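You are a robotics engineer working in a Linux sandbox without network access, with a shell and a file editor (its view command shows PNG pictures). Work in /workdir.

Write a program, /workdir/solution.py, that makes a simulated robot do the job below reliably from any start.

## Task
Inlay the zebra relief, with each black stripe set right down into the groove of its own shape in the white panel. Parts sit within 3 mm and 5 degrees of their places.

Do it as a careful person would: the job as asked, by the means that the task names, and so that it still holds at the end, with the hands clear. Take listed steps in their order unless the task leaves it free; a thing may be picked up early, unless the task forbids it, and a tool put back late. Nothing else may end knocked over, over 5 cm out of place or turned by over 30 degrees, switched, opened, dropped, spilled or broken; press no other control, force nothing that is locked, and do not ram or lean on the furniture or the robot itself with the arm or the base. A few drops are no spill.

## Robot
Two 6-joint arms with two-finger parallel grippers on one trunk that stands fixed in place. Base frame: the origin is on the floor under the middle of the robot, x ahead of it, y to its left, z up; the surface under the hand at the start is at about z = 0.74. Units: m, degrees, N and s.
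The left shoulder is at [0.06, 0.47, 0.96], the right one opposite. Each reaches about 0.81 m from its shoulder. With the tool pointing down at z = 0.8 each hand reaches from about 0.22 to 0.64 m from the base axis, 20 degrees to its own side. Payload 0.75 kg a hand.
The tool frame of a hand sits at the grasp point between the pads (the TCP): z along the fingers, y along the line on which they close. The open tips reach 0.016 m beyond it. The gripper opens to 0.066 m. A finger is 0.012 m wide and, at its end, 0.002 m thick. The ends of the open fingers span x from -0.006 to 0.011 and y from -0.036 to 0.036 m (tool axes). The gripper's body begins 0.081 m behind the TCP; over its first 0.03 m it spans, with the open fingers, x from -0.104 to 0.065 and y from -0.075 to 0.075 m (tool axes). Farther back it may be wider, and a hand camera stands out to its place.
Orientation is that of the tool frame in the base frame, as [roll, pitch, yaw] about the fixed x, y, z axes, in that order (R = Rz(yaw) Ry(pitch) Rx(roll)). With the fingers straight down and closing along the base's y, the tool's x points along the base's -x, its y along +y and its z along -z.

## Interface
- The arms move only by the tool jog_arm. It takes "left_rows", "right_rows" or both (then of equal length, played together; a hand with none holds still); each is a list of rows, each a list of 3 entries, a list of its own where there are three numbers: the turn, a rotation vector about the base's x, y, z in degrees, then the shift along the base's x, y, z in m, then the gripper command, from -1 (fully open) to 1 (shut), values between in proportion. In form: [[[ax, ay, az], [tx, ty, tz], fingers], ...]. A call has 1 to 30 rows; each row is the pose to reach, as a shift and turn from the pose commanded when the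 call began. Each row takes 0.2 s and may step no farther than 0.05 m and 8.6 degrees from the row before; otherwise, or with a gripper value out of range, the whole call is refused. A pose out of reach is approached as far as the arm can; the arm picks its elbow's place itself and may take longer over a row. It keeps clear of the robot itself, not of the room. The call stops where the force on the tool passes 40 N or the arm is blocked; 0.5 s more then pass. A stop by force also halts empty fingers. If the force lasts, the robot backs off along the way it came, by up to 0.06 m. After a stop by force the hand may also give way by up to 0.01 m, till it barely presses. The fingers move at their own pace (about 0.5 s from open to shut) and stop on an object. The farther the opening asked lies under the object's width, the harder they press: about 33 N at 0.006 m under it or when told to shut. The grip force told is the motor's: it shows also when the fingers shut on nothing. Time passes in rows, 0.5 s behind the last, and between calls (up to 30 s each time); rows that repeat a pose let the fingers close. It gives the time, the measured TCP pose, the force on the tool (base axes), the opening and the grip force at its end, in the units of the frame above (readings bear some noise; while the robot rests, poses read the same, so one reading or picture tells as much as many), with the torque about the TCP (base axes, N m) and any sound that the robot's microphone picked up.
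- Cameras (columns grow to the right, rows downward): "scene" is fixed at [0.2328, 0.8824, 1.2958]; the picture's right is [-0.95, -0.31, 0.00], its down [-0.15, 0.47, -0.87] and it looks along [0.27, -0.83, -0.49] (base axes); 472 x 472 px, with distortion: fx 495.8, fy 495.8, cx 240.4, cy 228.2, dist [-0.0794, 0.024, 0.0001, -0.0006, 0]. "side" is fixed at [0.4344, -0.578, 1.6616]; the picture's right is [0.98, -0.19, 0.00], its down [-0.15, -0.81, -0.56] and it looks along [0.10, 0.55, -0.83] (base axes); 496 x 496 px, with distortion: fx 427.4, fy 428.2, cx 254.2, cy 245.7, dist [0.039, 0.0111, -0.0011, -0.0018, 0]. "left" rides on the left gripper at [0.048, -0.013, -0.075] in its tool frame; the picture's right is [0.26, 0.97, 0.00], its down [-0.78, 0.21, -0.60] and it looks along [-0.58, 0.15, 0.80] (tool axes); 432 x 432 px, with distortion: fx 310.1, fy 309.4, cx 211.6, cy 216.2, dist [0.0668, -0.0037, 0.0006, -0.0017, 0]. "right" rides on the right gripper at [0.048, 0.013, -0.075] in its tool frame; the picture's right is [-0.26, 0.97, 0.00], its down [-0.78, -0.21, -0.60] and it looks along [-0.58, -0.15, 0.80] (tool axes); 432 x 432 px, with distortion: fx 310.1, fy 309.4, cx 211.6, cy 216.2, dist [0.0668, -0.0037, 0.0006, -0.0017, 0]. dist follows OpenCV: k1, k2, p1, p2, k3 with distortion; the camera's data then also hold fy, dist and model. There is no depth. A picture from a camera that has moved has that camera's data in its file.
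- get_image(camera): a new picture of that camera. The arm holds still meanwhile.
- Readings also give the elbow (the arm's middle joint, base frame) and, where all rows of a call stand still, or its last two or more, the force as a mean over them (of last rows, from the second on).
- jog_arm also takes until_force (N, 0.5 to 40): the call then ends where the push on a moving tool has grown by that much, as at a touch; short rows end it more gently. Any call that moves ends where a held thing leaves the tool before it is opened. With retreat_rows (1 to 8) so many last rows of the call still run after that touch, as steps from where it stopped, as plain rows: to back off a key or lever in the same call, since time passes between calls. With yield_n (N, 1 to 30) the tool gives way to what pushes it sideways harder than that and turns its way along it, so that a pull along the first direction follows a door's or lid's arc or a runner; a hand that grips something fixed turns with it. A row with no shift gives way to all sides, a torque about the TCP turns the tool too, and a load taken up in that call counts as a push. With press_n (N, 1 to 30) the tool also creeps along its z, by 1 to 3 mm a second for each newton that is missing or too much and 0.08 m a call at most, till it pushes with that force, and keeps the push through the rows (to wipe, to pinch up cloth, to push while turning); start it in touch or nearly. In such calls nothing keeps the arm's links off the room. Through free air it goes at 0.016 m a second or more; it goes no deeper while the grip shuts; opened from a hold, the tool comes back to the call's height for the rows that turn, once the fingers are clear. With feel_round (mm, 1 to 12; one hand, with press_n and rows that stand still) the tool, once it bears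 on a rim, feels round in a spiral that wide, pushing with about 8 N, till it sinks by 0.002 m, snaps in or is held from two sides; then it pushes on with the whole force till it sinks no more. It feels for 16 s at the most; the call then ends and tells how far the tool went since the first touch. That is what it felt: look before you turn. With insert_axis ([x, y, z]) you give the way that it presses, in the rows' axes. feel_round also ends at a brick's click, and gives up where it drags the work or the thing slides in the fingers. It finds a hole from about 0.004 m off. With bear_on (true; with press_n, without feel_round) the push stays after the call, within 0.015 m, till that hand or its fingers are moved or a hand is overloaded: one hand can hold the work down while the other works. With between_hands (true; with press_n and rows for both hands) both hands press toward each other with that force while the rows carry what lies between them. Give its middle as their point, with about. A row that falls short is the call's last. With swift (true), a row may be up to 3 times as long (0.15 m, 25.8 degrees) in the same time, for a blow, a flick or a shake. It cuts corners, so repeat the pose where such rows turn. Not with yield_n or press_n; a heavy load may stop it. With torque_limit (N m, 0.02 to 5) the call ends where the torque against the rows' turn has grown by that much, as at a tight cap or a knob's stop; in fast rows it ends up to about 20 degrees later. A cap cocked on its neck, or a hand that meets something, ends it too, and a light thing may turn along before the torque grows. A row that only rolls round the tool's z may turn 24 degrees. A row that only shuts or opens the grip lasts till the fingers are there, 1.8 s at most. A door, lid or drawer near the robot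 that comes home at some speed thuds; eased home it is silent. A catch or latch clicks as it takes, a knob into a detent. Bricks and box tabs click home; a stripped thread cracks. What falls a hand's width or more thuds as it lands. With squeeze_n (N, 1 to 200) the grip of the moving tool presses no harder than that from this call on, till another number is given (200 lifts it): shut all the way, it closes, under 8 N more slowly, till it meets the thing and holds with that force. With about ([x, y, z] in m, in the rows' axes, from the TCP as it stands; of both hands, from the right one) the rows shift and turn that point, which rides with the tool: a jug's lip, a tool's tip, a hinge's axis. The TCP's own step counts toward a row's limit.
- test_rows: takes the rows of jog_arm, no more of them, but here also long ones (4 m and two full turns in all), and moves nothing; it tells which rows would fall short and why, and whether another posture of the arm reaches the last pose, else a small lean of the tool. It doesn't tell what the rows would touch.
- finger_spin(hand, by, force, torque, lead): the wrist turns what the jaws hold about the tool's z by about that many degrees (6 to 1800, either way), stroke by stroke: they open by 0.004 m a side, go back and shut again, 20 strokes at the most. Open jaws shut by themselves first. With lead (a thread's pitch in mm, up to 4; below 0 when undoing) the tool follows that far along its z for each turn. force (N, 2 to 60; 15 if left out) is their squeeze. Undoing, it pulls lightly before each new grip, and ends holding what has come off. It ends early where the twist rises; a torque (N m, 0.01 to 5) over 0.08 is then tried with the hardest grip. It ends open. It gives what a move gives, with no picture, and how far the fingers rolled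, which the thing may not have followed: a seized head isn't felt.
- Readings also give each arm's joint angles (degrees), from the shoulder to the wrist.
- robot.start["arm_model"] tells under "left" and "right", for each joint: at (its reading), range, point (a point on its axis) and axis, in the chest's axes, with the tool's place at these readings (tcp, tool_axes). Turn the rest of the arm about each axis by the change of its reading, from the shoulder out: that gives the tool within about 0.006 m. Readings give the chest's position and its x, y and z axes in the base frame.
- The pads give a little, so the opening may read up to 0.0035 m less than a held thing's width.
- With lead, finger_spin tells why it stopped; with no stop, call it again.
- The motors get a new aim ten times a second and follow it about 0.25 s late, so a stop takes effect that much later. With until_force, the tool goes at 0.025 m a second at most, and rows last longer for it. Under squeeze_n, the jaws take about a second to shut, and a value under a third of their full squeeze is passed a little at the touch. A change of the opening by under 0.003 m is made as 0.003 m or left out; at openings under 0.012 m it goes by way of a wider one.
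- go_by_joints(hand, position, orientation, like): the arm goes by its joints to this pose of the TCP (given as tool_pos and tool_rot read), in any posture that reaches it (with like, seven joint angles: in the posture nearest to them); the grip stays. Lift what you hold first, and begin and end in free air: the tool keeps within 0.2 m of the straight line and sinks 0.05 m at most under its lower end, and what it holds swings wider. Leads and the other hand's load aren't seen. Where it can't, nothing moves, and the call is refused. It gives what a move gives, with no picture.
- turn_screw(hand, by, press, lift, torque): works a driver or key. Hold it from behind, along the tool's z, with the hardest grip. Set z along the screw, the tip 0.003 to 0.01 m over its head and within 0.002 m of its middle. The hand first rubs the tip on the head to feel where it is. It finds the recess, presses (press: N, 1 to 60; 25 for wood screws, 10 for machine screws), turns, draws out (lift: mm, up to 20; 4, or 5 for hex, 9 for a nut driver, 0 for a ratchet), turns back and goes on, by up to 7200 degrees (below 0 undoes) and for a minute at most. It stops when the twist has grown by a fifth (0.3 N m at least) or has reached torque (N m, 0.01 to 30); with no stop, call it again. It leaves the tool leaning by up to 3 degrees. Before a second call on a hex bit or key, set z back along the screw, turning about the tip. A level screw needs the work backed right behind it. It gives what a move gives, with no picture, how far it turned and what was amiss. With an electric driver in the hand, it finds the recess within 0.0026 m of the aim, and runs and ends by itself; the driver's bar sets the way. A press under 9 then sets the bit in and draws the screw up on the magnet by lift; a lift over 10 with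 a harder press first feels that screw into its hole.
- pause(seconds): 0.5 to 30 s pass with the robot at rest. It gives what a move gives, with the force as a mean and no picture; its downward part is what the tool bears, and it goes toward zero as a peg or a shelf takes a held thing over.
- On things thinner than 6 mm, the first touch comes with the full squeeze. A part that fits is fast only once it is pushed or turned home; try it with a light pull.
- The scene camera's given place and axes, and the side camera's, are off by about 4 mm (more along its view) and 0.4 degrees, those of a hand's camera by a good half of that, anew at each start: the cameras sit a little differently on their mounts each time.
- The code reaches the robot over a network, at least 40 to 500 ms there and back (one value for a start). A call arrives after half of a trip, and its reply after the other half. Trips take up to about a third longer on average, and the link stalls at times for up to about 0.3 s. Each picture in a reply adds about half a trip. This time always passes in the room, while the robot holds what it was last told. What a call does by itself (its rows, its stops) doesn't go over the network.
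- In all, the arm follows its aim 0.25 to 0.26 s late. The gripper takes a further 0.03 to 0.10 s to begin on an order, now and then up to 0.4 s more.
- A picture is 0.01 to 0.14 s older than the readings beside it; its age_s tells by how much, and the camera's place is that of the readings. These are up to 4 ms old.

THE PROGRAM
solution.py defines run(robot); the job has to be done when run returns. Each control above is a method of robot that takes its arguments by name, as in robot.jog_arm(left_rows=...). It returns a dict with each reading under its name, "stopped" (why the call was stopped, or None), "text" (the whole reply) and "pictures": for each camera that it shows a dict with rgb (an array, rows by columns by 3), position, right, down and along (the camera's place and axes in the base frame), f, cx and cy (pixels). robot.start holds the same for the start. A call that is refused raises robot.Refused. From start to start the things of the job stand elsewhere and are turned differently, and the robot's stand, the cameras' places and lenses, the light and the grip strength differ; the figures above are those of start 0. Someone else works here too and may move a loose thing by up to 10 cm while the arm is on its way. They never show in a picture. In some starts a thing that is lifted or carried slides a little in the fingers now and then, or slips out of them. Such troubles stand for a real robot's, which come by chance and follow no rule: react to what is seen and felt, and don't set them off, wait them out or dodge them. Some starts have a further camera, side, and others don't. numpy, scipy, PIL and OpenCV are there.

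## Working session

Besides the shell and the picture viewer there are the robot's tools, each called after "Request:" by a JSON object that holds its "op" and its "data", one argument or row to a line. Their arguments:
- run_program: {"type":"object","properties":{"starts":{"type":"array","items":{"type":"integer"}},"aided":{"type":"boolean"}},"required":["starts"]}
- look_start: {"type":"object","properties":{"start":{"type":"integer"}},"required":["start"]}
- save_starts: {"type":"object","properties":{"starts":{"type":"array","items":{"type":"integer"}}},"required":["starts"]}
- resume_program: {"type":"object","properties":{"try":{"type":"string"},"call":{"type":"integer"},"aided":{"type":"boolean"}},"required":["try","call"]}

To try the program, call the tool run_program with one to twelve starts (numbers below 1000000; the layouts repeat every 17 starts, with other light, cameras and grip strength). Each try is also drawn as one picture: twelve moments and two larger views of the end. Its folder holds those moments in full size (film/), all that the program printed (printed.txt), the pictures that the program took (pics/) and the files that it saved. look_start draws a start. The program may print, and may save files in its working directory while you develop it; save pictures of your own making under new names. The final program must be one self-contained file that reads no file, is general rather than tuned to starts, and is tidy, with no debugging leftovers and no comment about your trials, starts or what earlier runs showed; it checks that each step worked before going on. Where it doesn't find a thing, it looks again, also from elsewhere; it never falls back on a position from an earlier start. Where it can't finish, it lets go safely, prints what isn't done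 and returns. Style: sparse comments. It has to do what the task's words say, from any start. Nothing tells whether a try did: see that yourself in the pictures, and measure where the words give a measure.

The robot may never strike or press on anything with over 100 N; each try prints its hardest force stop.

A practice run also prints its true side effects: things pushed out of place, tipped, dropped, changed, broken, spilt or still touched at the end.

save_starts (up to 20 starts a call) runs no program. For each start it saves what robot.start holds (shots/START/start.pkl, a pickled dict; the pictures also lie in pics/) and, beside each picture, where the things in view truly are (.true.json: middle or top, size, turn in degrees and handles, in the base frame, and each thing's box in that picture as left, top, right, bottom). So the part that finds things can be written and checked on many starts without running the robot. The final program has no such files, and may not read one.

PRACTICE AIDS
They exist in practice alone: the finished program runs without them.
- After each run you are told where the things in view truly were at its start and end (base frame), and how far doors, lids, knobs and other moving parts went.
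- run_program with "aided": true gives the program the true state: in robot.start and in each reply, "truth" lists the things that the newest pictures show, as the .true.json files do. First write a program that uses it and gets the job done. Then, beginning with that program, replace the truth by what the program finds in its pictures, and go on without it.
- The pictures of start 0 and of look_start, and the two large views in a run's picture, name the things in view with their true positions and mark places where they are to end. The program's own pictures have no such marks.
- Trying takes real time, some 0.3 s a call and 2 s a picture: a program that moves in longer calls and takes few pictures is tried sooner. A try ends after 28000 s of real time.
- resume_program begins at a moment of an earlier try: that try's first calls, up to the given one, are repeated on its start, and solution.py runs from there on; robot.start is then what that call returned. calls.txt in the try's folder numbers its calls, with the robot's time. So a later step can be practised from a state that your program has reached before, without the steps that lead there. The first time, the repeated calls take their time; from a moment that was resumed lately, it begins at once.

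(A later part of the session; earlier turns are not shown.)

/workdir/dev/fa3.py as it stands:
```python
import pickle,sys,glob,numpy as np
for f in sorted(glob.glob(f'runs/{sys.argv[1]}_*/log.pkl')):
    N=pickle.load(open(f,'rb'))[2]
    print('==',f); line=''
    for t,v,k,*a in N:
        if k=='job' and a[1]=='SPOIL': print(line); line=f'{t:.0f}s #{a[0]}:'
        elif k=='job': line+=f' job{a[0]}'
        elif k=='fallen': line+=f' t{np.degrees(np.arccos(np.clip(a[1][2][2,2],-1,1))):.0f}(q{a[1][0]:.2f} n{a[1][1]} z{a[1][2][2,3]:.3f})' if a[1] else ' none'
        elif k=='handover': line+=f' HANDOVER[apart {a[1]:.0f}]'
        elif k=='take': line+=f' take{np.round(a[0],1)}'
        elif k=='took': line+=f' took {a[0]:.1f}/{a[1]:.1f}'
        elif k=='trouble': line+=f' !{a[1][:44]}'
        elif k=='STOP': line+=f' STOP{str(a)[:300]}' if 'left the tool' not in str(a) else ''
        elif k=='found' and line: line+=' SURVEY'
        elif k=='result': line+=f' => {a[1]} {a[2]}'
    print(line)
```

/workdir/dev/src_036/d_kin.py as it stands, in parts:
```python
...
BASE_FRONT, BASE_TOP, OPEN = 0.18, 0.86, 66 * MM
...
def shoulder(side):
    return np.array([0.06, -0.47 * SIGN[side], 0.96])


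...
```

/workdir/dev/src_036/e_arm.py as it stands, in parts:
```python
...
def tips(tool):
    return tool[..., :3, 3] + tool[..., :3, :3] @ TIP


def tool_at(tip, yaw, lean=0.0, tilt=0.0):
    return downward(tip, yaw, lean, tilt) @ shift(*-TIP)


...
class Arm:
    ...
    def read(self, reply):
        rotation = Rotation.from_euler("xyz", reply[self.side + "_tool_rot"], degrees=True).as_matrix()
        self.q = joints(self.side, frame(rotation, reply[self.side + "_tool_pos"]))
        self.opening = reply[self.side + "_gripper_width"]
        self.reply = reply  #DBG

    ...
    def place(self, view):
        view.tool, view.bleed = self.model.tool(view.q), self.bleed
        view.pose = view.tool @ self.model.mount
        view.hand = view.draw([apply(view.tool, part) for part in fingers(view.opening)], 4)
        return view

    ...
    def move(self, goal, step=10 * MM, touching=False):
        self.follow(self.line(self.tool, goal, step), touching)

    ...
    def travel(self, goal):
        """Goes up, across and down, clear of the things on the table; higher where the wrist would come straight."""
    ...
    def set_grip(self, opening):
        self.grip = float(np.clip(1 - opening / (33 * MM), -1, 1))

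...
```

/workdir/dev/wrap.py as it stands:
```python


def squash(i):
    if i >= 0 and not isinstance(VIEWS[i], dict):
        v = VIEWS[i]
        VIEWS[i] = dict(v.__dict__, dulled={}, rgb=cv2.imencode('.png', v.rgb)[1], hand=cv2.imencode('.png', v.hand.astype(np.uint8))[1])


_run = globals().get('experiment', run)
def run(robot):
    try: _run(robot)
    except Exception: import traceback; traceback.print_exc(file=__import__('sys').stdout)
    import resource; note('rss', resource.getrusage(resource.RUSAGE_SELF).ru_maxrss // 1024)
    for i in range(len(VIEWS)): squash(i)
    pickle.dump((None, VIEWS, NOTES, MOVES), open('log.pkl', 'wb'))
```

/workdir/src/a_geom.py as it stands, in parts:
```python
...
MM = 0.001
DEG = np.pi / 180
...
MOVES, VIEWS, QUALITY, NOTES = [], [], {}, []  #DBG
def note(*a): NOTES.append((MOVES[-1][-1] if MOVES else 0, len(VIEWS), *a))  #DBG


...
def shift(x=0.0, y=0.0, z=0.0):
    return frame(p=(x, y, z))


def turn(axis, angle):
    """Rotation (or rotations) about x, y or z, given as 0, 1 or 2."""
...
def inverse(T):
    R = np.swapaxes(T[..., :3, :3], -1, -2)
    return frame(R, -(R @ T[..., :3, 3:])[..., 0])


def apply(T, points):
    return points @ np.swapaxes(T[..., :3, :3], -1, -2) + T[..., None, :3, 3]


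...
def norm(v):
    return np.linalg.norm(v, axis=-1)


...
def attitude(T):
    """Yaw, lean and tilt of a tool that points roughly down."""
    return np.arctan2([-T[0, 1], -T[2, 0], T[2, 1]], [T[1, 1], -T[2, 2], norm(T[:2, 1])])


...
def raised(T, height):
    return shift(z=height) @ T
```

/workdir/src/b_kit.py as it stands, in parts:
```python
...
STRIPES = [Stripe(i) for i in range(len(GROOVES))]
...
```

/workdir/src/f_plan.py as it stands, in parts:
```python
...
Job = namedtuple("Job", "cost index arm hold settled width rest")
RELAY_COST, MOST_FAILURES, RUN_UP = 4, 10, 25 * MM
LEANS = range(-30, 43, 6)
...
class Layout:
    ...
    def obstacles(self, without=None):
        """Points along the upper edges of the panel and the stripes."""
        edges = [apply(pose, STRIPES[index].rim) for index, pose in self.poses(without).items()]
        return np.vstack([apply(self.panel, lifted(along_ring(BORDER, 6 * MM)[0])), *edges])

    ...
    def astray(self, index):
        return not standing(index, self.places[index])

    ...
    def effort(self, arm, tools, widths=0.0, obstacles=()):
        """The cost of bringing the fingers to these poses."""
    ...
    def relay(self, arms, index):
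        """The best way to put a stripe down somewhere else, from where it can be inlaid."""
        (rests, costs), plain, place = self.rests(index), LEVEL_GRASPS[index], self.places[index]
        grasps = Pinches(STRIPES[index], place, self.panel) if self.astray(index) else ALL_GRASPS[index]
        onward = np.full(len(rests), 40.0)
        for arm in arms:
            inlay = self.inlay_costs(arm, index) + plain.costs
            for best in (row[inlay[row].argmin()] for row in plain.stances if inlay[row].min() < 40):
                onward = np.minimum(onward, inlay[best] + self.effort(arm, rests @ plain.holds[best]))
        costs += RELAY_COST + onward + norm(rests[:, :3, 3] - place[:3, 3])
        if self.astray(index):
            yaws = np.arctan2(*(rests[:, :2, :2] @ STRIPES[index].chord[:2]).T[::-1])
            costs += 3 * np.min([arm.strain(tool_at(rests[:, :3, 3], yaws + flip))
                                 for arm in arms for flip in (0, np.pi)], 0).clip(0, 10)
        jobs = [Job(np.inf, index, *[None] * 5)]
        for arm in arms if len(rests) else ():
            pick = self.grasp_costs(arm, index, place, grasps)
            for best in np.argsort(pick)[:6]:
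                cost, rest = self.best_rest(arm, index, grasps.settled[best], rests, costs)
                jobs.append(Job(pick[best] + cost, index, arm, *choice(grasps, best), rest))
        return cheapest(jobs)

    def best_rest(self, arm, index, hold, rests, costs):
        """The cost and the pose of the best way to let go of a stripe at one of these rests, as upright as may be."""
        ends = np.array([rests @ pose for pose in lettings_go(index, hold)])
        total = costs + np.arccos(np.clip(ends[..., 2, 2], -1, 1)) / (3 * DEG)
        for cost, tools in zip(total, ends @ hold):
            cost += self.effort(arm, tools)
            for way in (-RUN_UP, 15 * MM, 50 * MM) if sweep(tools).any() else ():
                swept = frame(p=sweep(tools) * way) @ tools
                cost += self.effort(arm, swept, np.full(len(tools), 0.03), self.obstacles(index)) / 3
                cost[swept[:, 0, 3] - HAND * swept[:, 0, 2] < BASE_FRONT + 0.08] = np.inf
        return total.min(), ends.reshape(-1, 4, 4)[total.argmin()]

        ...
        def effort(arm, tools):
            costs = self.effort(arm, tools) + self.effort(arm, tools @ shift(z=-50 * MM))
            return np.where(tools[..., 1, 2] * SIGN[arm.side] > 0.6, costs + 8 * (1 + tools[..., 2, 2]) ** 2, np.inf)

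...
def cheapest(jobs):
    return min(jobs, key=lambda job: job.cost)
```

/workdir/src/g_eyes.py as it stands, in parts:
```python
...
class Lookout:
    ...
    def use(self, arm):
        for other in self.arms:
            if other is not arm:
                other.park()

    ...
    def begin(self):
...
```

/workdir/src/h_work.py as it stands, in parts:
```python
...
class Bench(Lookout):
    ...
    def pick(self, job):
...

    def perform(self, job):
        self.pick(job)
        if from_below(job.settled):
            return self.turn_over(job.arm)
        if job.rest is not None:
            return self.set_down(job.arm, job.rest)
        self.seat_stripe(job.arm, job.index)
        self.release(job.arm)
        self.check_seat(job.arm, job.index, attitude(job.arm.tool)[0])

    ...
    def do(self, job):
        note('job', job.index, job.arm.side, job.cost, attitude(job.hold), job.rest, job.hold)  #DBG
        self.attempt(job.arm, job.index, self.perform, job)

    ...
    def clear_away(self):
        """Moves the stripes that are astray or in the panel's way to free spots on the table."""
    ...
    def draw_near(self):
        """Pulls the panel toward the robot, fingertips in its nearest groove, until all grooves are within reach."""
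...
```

```bash
cd /workdir; python dev/fa3.py 040; python dev/fa3.py 041
```

```text
== runs/040_start95301/log.pkl
 t91(q0.63 n309 z0.754) t90(q0.68 n318 z0.755) job3 t1(q0.87 n423 z0.742) => [] []
== runs/041_start95304/log.pkl
 t90(q0.66 n339 z0.759) t90(q0.73 n350 z0.759) job4 t1(q0.88 n484 z0.740) => [] []
```

```bash
cd /workdir; python - <<'E'
def sub(f,a,b):
    s=open(f).read(); assert s.count(a)==1,(f,a,s.count(a)); open(f,'w').write(s.replace(a,b))
f='src/f_plan.py'
sub(f,"RELAY_COST, MOST_FAILURES, RUN_UP = 4, 10, 25 * MM","RELAY_COST, DRAG_COST, MOST_FAILURES, RUN_UP = 4, 100, 10, 25 * MM")
sub(f,"jobs = [Job(np.inf, index, *[None] * 5)]","jobs = [self.drag(arm, index) for arm in arms]")
sub(f,'''    def best_rest(self''','''    def drag(self, arm, index):
        """The last resort for a stripe that can't be grasped: to draw it into the open, shut fingertips on its top."""
        place, (low, high), obstacles = self.places[index], self.bounds, self.obstacles(index)
        sections = apply(place, STRIPES[index].sections[2:-2])
        line, ways = sections.mean(1), turn(2, np.arange(0, 360, 30) * DEG)[:, :3, 0] * 36 * MM
        passed = (line + np.multiply.outer([1 / 3, 2 / 3, 1], ways)[:, :, None])[..., :2]
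        gaps = cKDTree(obstacles[:, :2]).query(passed)[0].min(-1)
        costs = 10 * (np.maximum(1 - gaps / (30 * MM), 0) ** 2).sum(0) + self.chance.random(len(ways))
        costs += 200 * np.maximum(np.maximum(low - passed[-1], passed[-1] - high).max((1, 2)), 0)
        costs += 100 * np.maximum(norm(passed[-1].mean(1) - shoulder(arm.side)[:2]) - 0.5, 0)
        way, tops = shift(*ways[costs.argmin()]), np.c_[line[:, :2], sections[..., 2].max(1)]
        spot, yaw, lean = (a.ravel() for a in np.meshgrid(range(len(tops)), range(0, 360, 30), range(0, 43, 14)))
        tools = tool_at(tops[spot], yaw * DEG, lean * DEG)
        costs = (norm(tops - place[:3, 3])[spot] / (10 * MM)) ** 2 + (lean / 25) ** 2 + self.effort(arm, way @ tools)
        costs += self.effort(arm, tools, np.zeros(len(tools)), obstacles)
        return Job(DRAG_COST + costs.min(), index, arm, inverse(place) @ tools[costs.argmin()], None, 0, way @ place)

    def best_rest(self''')
f='src/h_work.py'
sub(f,'''    def perform(self, job):
        self.pick(job)
''','''    def drag(self, job):
        arm = job.arm
        first, last = self.layout.places.pop(job.index) @ job.hold, job.rest @ job.hold
        self.use(arm)
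        arm.set_grip(0)
        arm.travel(raised(first, 25 * MM))
        arm.move(raised(first, 8 * MM), 6 * MM)
        for tool in (first, last):
            arm.move(raised(tool, -3 * MM), 4 * MM, touching=True)
            note('drag', tips(arm.tool) - tips(tool), arm.reply[arm.side + '_wrist_force'])  #DBG
        arm.move(raised(arm.tool, 50 * MM))
        arm.set_grip(OPEN)

    def perform(self, job):
        if not job.width:
            return self.drag(job)
        self.pick(job)
''')
E
cat > dev/x12.py <<'E'

def experiment(robot):
    b = Bench(robot); b.begin(); L = b.layout
    b.draw_near()
    seed = int(abs(robot.start['left_tool_pos'][0]) * 1e4); rng = np.random.default_rng(seed)
    for n, index in enumerate(rng.permutation(13)[:8]):
        index = int(index); L.failures.clear()
        if index not in L.places: continue
        note('job', index, 'SPOIL', 0, np.zeros(3), None, None)
        for _ in range(2):
            if index not in L.places: break
            job = cheapest([L.drag(a, index) for a in b.arms]); before = L.places[index]
            if not np.isfinite(job.cost): note('trouble', index, 'no drag'); break
            b.do(job)
            if index in L.places:
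                T = L.places[index]
                print(index, job.arm.side, round(job.cost, 1), 'from', before[:2, 3], 'tilt', round(np.degrees(np.arccos(np.clip(before[2, 2], -1, 1)))), 'lean', np.degrees(attitude(before @ job.hold)), 'wanted', (job.rest - before)[:2, 3] / MM, 'got', (T - before)[:2, 3] / MM, 'tilt', round(np.degrees(np.arccos(np.clip(T[2, 2], -1, 1)))), [(x[3] / MM, x[4]) for x in NOTES if x[2] == 'drag'][-2:])
        b.clear_away()
        note('result', index, 'lost' if index not in L.places else 'ASTRAY' if L.astray(index) else 'ok', L.failures[index])
E
python build.py debug dev/x12.py; awk 'length>120 && !/#DBG/{print FILENAME": "FNR": "length}' src/*.py
```

```text
1760 lines
```

Request:
{"op": "run_program", "data": {
  "starts": [153,158]
}}

```text
start 153: the program ran to its end; ended at 562 s after 254 calls; force stops 0; side effects: none; picture: runs/042_start153/film.png
truly, at the start (base frame, m): zebra stripe middle [0.624, 0.298, 0.749], turned -145.0 degrees; zebra stripe middle [0.484, 0.285, 0.749], turned 12.0 degrees; zebra stripe middle [0.569, -0.213, 0.749], turned -11.0 degrees; zebra stripe middle [0.555, 0.407, 0.749], turned -41.0 degrees; zebra stripe middle [0.336, -0.221, 0.749], turned -133.0 degrees; zebra stripe middle [0.494, -0.322, 0.749], turned 113.0 degrees; zebra stripe middle [0.721, -0.372, 0.749], turned -32.0 degrees; zebra stripe middle [0.351, 0.18, 0.749], turned 79.0 degrees; zebra stripe middle [0.354, 0.364, 0.749], turned -129.0 degrees; zebra stripe middle [0.453, 0.421, 0.749], turned 96.0 degrees; zebra stripe middle [0.505, -0.177, 0.749], turned -65.0 degrees; zebra stripe middle [0.673, -0.16, 0.749], turned -84.0 degrees; zebra stripe middle [0.397, -0.375, 0.749],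 turned -165.0 degrees; flower heart middle [0.362, -0.585, 0.747], turned -90.0 degrees; long frame rail middle [0.361, -0.785, 0.749], turned -90.0 degrees; long frame rail middle [0.419, -0.785, 0.749], turned -90.0 degrees
truly, at the end (base frame, m): zebra stripe middle [0.623, 0.299, 0.749], turned -145.0 degrees; zebra stripe middle [0.484, 0.285, 0.749], turned 12.0 degrees; zebra stripe middle [0.569, -0.213, 0.749], turned -11.0 degrees; zebra stripe middle [0.561, 0.406, 0.749], turned -41.0 degrees; zebra stripe middle [0.362, -0.191, 0.749], turned -134.0 degrees; zebra stripe middle [0.494, -0.322, 0.749], turned 113.0 degrees; zebra stripe middle [0.721, -0.372, 0.749], turned -32.0 degrees; zebra stripe middle [0.348, 0.25, 0.749], turned 1.0 degrees; zebra stripe middle [0.336, 0.371, 0.749], turned -129.0 degrees; zebra stripe middle [0.465, 0.416, 0.749], turned 96.0 degrees; zebra stripe middle [0.505, -0.176, 0.749], turned -65.0 degrees; zebra stripe middle [0.698, -0.207, 0.749], turned -83.0 degrees; zebra stripe middle [0.391, -0.361, 0.749], turned -165.0 degrees; flower heart middle [0.362, -0.505, 0.747], turned -90.0 degrees; small petal ring middle [0.432, -0.5, 0.744], turned -90.0 degrees; flower heart middle [0.362, -0.585, 0.747], turned -90.0 degrees
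.83]), [18.7, 5.8, -9.0])]
11 right 106.9 from [ 0.7  -0.21] tilt 0 lean [-0. 42.  0.] wanted [-36.   0.] got [0.19 0.46] tilt 0 [(array([4.85, 3.47, 4.3 ]), [-19.9, -10.4, 7.8]), (array([ 1.72,  1.56, -1.15]), [19.0, 10.3, -9.1])]
9 left 103.4 from [0.46 0.42] tilt 0 lean [0. 0. 0.] wanted [ 31.18 -18.  ] got [ 31.06 -16.69] tilt 0 [(array([ 1.76, -0.01,  0.04]), [-13.9, 1.5, 11.4]), (array([2.07, 0.52, 0.21]), [-15.7, 3.7, 9.3])]
9 left 103.4 from [0.49 0.41] tilt 0 lean [-0.  0.  0.] wanted [-31.18  18.  ] got [-19.53  11.63] tilt 0 [(array([ 0.77,  0.59, -0.04]), [3.1, 1.3, 12.3]), (array([ 3.5 , -1.97, -0.16]), [15.3, -3.1, -3.1])]
8 left 103.3 from [0.36 0.37] tilt 0 lean [-0.  0. -0.] wanted [ 0. 36.] got [ 4.6  25.81] tilt 0 [(array([ 0.81, -0.  , -0.22]), [5.1, 1.0, 22.9]), (array([ 2.7 , -1.68,  0.  ]), [10.4, -4.1, -3.0])]
12 right 103.4 from [ 0.41 -0.37] tilt 0 lean [ 0.  0. -0.] wanted [ 0. 36.] got [2.95 2.67] tilt 0 [(array([ 1.15, -0.2 , -0.63]), [-9.4, -3.4, 9.7]), (array([-0.22, -0.79, -3.14]), [-10.4, -5.2, 2.0])]
12 right 103.4 from [ 0.41 -0.36] tilt 0 lean [-0.  0.  0.] wanted [-18.    31.18] got [-7.99 11.35] tilt 0 [(array([ 0.07, -0.53, -0.84]), [-10.4, -4.9, 13.0]), (array([-0.83,  0.18, -1.78]), [7.4, 2.9, -4.3])]
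4 right 104.9 from [ 0.34 -0.21] tilt 0 lean [ 0.  0. -0.] wanted [31.18 18.  ] got [10.07  6.5 ] tilt 0 [(array([ 1.23,  1.23, -0.9 ]), [1.6, 2.6, 8.9]), (array([ 0.71,  2.08, -0.67]), [-10.7, -9.5, 5.1])]
4 right 104.9 from [ 0.35 -0.2 ] tilt 0 lean [0. 0. 0.] wanted [18.   31.18] got [16.41 24.11] tilt 0 [(array([-0.65,  0.03, -0.65]), [-6.4, -7.8, 10.3]), (array([ 1.59,  0.26, -0.86]), [-9.1, -12.1, 7.0])]
0 left 103.6 from [0.63 0.3 ] tilt 0 lean [-30.  14.   0.] wanted [-31.18  18.  ] got [0.24 0.41] tilt 0 [(array([0.52, 0.69, 1.36]), [-4.1, 1.6, 6.5]), (array([ 1.12, -0.05, -1.52]), [19.8, -5.5, -6.4])]
0 left 103.6 from [0.63 0.3 ] tilt 0 lean [-30.  14.   0.] wanted [-31.18  18.  ] got [-0.13  0.85] tilt 0 [(array([-0.1 , -1.16,  0.78]), [6.7, -2.0, 9.4]), (array([-1.58, -0.77, -4.6 ]), [20.2, -5.6, -7.0])]
3 left 104.1 from [0.55 0.41] tilt 0 lean [0. 0. 0.] wanted [-18.   -31.18] got [-10.2  -22.91] tilt 0 [(array([ 0.65,  0.5 , -0.22]), [-16.0, 1.2, 9.2]), (array([ 2.19,  2.25, -0.08]), [17.5, -1.6, -2.5])]
3 left 104.1 from [0.54 0.39] tilt 0 lean [0. 0. 0.] wanted [18.   31.18] got [16.31 21.67] tilt 0 [(array([-0.  , -0.42, -0.03]), [-14.8, 2.9, 9.4]), (array([ 0.05, -4.03,  0.11]), [-17.6, 0.0, 7.3])]

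start 158: the program ran to its end; ended at 571 s after 266 calls; force stops 0; side effects: none; picture: runs/042_start158/film.png
truly, at the start (base frame, m): zebra stripe middle [0.613, 0.261, 0.749], turned 9.0 degrees; zebra stripe middle [0.486, 0.297, 0.749], turned 17.0 degrees; zebra stripe middle [0.548, -0.221, 0.749], turned -10.0 degrees; zebra stripe middle [0.542, 0.425, 0.749], turned -133.0 degrees; zebra stripe middle [0.361, -0.24, 0.749], turned -125.0 degrees; zebra stripe middle [0.445, -0.387, 0.749], turned -134.0 degrees; zebra stripe middle [0.629, -0.318, 0.749], turned 72.0 degrees; zebra stripe middle [0.442, 0.299, 0.749], turned 77.0 degrees; zebra stripe middle [0.347, 0.33, 0.749], turned -50.0 degrees; zebra stripe middle [0.445, 0.401, 0.749], turned 85.0 degrees; zebra stripe middle [0.366, -0.09, 0.749], turned -96.0 degrees; zebra stripe middle [0.644, -0.199, 0.749], turned -132.0 degrees; zebra stripe middle [0.462, -0.244, 0.749], turned 92.0 degrees; grooved panel middle [0.542, 0.055, 0.751], turned -90.0 degrees
truly, at the end (base frame, m): zebra stripe middle [0.615, 0.261, 0.749], turned 9.0 degrees; zebra stripe middle [0.518, 0.332, 0.749], turned 20.0 degrees; zebra stripe middle [0.548, -0.221, 0.749], turned -10.0 degrees; zebra stripe middle [0.542, 0.425, 0.749], turned -133.0 degrees; zebra stripe middle [0.361, -0.24, 0.749], turned -125.0 degrees; zebra stripe middle [0.443, -0.373, 0.749], turned -135.0 degrees; zebra stripe middle [0.631, -0.319, 0.749], turned 73.0 degrees; zebra stripe middle [0.442, 0.299, 0.749], turned 77.0 degrees; zebra stripe middle [0.36, 0.312, 0.749], turned -50.0 degrees; zebra stripe middle [0.45, 0.401, 0.749], turned 85.0 degrees; zebra stripe middle [0.391,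 0.398, 0.749], turned 121.0 degrees; zebra stripe middle [0.65, -0.198, 0.749], turned -133.0 degrees; zebra stripe middle [0.462, -0.244, 0.749], turned 92.0 degrees; flower heart middle [0.362, -0.505, 0.747], turned -90.0 degrees; small petal ring middle [0.432, -0.5, 0.744], turned -90.0 degrees; flower heart middle [0.362, -0.585, 0.747], turned -90.0 degrees
 [-15.0, 3.6, 7.5])]
5 right 103.6 from [ 0.45 -0.38] tilt 0 lean [0. 0. 0.] wanted [ 0. 36.] got [ 4.6  33.05] tilt 0 [(array([-0.25, -0.08, -0.17]), [-4.5, -0.8, 12.9]), (array([ 3.88, -1.46, -0.32]), [-11.8, -7.9, 9.6])]
5 right 103.6 from [ 0.45 -0.35] tilt 0 lean [-0.  0.  0.] wanted [-18.   -31.18] got [ -7.23 -18.88] tilt 0 [(array([-0.56,  0.98, -0.14]), [-0.1, 0.4, 11.9]), (array([ 1.31,  1.39, -0.16]), [11.9, 5.2, -2.6])]
0 left 104.0 from [0.61 0.26] tilt 0 lean [-30.  14.   0.] wanted [-36.   0.] got [0.43 0.16] tilt 0 [(array([ 0.34, -0.01,  0.83]), [-10.3, 3.3, 10.5]), (array([-0.33,  0.49, -3.61]), [22.1, -7.1, -6.7])]
0 left 104.0 from [0.61 0.26] tilt 0 lean [-30.  14.   0.] wanted [-31.18  18.  ] got [ 1.06 -0.39] tilt 0 [(array([ 3.63, -0.92,  1.5 ]), [-9.7, 4.1, 5.5]), (array([-0.45, -0.89, -3.19]), [22.0, -7.7, -6.4])]
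10 left 103.2 from [0.38 0.38] tilt 0 lean [-0.  0.  0.] wanted [-31.18  18.  ] got [-21.95  14.6 ] tilt 0 [(array([ 1.14, -0.65, -0.68]), [-14.1, 2.6, 14.5]), (array([ 4.33, -1.02, -0.97]), [13.4, -4.6, -1.3])]
10 left 103.2 from [0.36 0.4 ] tilt 0 lean [-0.  0.  0.] wanted [36.  0.] got [33.17 -2.  ] tilt 0 [(array([ 0.2 , -0.14, -0.9 ]), [-5.2, 0.6, 14.0]), (array([ 2.49, -1.8 , -0.68]), [-14.1, 1.6, 9.6])]
6 right 103.6 from [ 0.63 -0.31] tilt 0 lean [30. 14. -0.] wanted [-31.18 -18.  ] got [ 1.52 -0.29] tilt 0 [(array([1.46, 0.18, 1.34]), [-19.4, -5.0, 9.3]), (array([-0.12,  0.69, -3.29]), [20.3, 5.8, -5.9])]
6 right 103.6 from [ 0.63 -0.31] tilt 0 lean [30. 14.  0.] wanted [-31.18 -18.  ] got [ 0.72 -0.63] tilt 0 [(array([0.93, 1.15, 1.15]), [-16.0, -3.2, 7.9]), (array([-0.02,  1.56, -2.75]), [20.2, 6.4, -6.4])]
8 left 103.3 from [0.35 0.32] tilt 0 lean [0. 0. 0.] wanted [ 18.   -31.18] got [ 17.12 -29.23] tilt 0 [(array([ 0.83, -0.62, -0.4 ]), [2.2, 0.7, 15.4]), (array([ 0.87,  0.08, -0.34]), [-11.2, 8.2, 7.3])]
8 left 103.3 from [0.37 0.29] tilt 0 lean [0. 0. 0.] wanted [-18.    31.18] got [-4.89 12.05] tilt 0 [(array([ 0.66, -1.71, -0.53]), [3.0, -2.6, 9.9]), (array([ 3.18, -1.57, -0.66]), [11.6, -6.7, -5.6])]
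1 left 104.3 from [0.49 0.3 ] tilt 0 lean [-0.  0. -0.] wanted [18.   31.18] got [15.45 25.71] tilt 0 [(array([ 0.49, -0.52, -0.33]), [-16.6, 6.1, 7.4]), (array([-0.75, -2.43, -0.56]), [-16.6, 3.1, 6.5])]
1 left 104.3 from [0.51 0.33] tilt 0 lean [-0.  0.  0.] wanted [31.18 18.  ] got [16.5   9.91] tilt 0 [(array([ 0.04, -0.23, -0.73]), [5.2, -0.5, 9.6]), (array([-1.28, -2.35, -0.55]), [-18.5, 3.5, 4.4])]
```

```bash
cd /workdir; ls; ls src dev; wc -l src/*.py; cat build.py
```

```text
build.py
dev
pics
runs
shots
solution.py
src
start0
view
dev:
an1.py
base.py
c1.pkl
c1.py
c2.py
ca1.py
ca2.py
ca3.py
ca4.py
ca5.py
crop.py
d1.py
d2.py
d3.py
dr1.py
dr2.py
dr3.py
eb1.py
eb2.py
eb3.py
f1.py
f2.py
f3.py
fa1.py
fa2.py
fa3.py
fake0.py
fb1.py
g1.py
h1.py
id1.py
id2.py
id3.py
id4.py
id5.py
id6.py
ih1.py
ih2.py
ih3.py
ih4.py
ih5.py
ih6.py
k1.pkl
k1.py
k2.py
k3.pkl
k3.py
k4.py
k5.py
kin.py
l1.py
l2.py
l3.py
lay.py
m1.py
m2.pkl
m2.py
m3.pkl
m3.py
m4.pkl
m4.py
m5.pkl
m5.py
mc1.py
mkresume.py
mont.py
mont2.py
mv.py
notes.py
old_edges.txt
p1.py
p2.py
pl1.py
pl2.py
pl3.py
plot.py
po1.py
poly.pkl
q1.py
re1.py
re2.py
reach.py
rect0.npy
replay152.pkl
ri1.py
ri2.py
s1.py
s2.py
s3.py
s4.py
s5.py
sc1.py
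se1.py
se2.py
sg1.py
sh1.pkl
sh1.py
sh2.pkl
sh2.py
show.py
si1.py
sl1.py
solution_final_026.py
solution_final_029.py
solution_final_036.py
src_023
src_029
src_036
st1.py
st2.py
st3.py
sv1.py
t1.py
tp1.py
tp2.py
truth.py
v10.py
vis0.py
wrap.py
x10.py
x11.py
x11a.py
x11b.py
x12.py
x2.py
x3.py
x4.py
x5.py
x6.py
x7.py
x8.py
x9.py

src:
a_geom.py
b_kit.py
c_vision.py
d_kin.py
e_arm.py
f_plan.py
g_eyes.py
h_work.py
lines.txt
  104 src/a_geom.py
  164 src/b_kit.py
  342 src/c_vision.py
   73 src/d_kin.py
  221 src/e_arm.py
  250 src/f_plan.py
  225 src/g_eyes.py
  344 src/h_work.py
 1723 total
import sys,glob
mode=sys.argv[1]; extra=sys.argv[2:]
files=sorted(glob.glob('src/[a-z]_*.py'))
s=''.join(open(f).read() for f in files)
if mode=='final':
    s=''.join(l for l in s.splitlines(True) if '#DBG' not in l)
else:
    s=s.replace('import cv2\n','import cv2, pickle, time\nLOG=[]\nimport numpy as np\nnp.set_printoptions(suppress=True,linewidth=200,precision=2)\n',1)
    s+=''.join(open(f).read() for f in extra+['dev/wrap.py'])
open('solution.py','w').write(s); compile(s,'solution.py','exec'); print(len(s.splitlines()),'lines')
```

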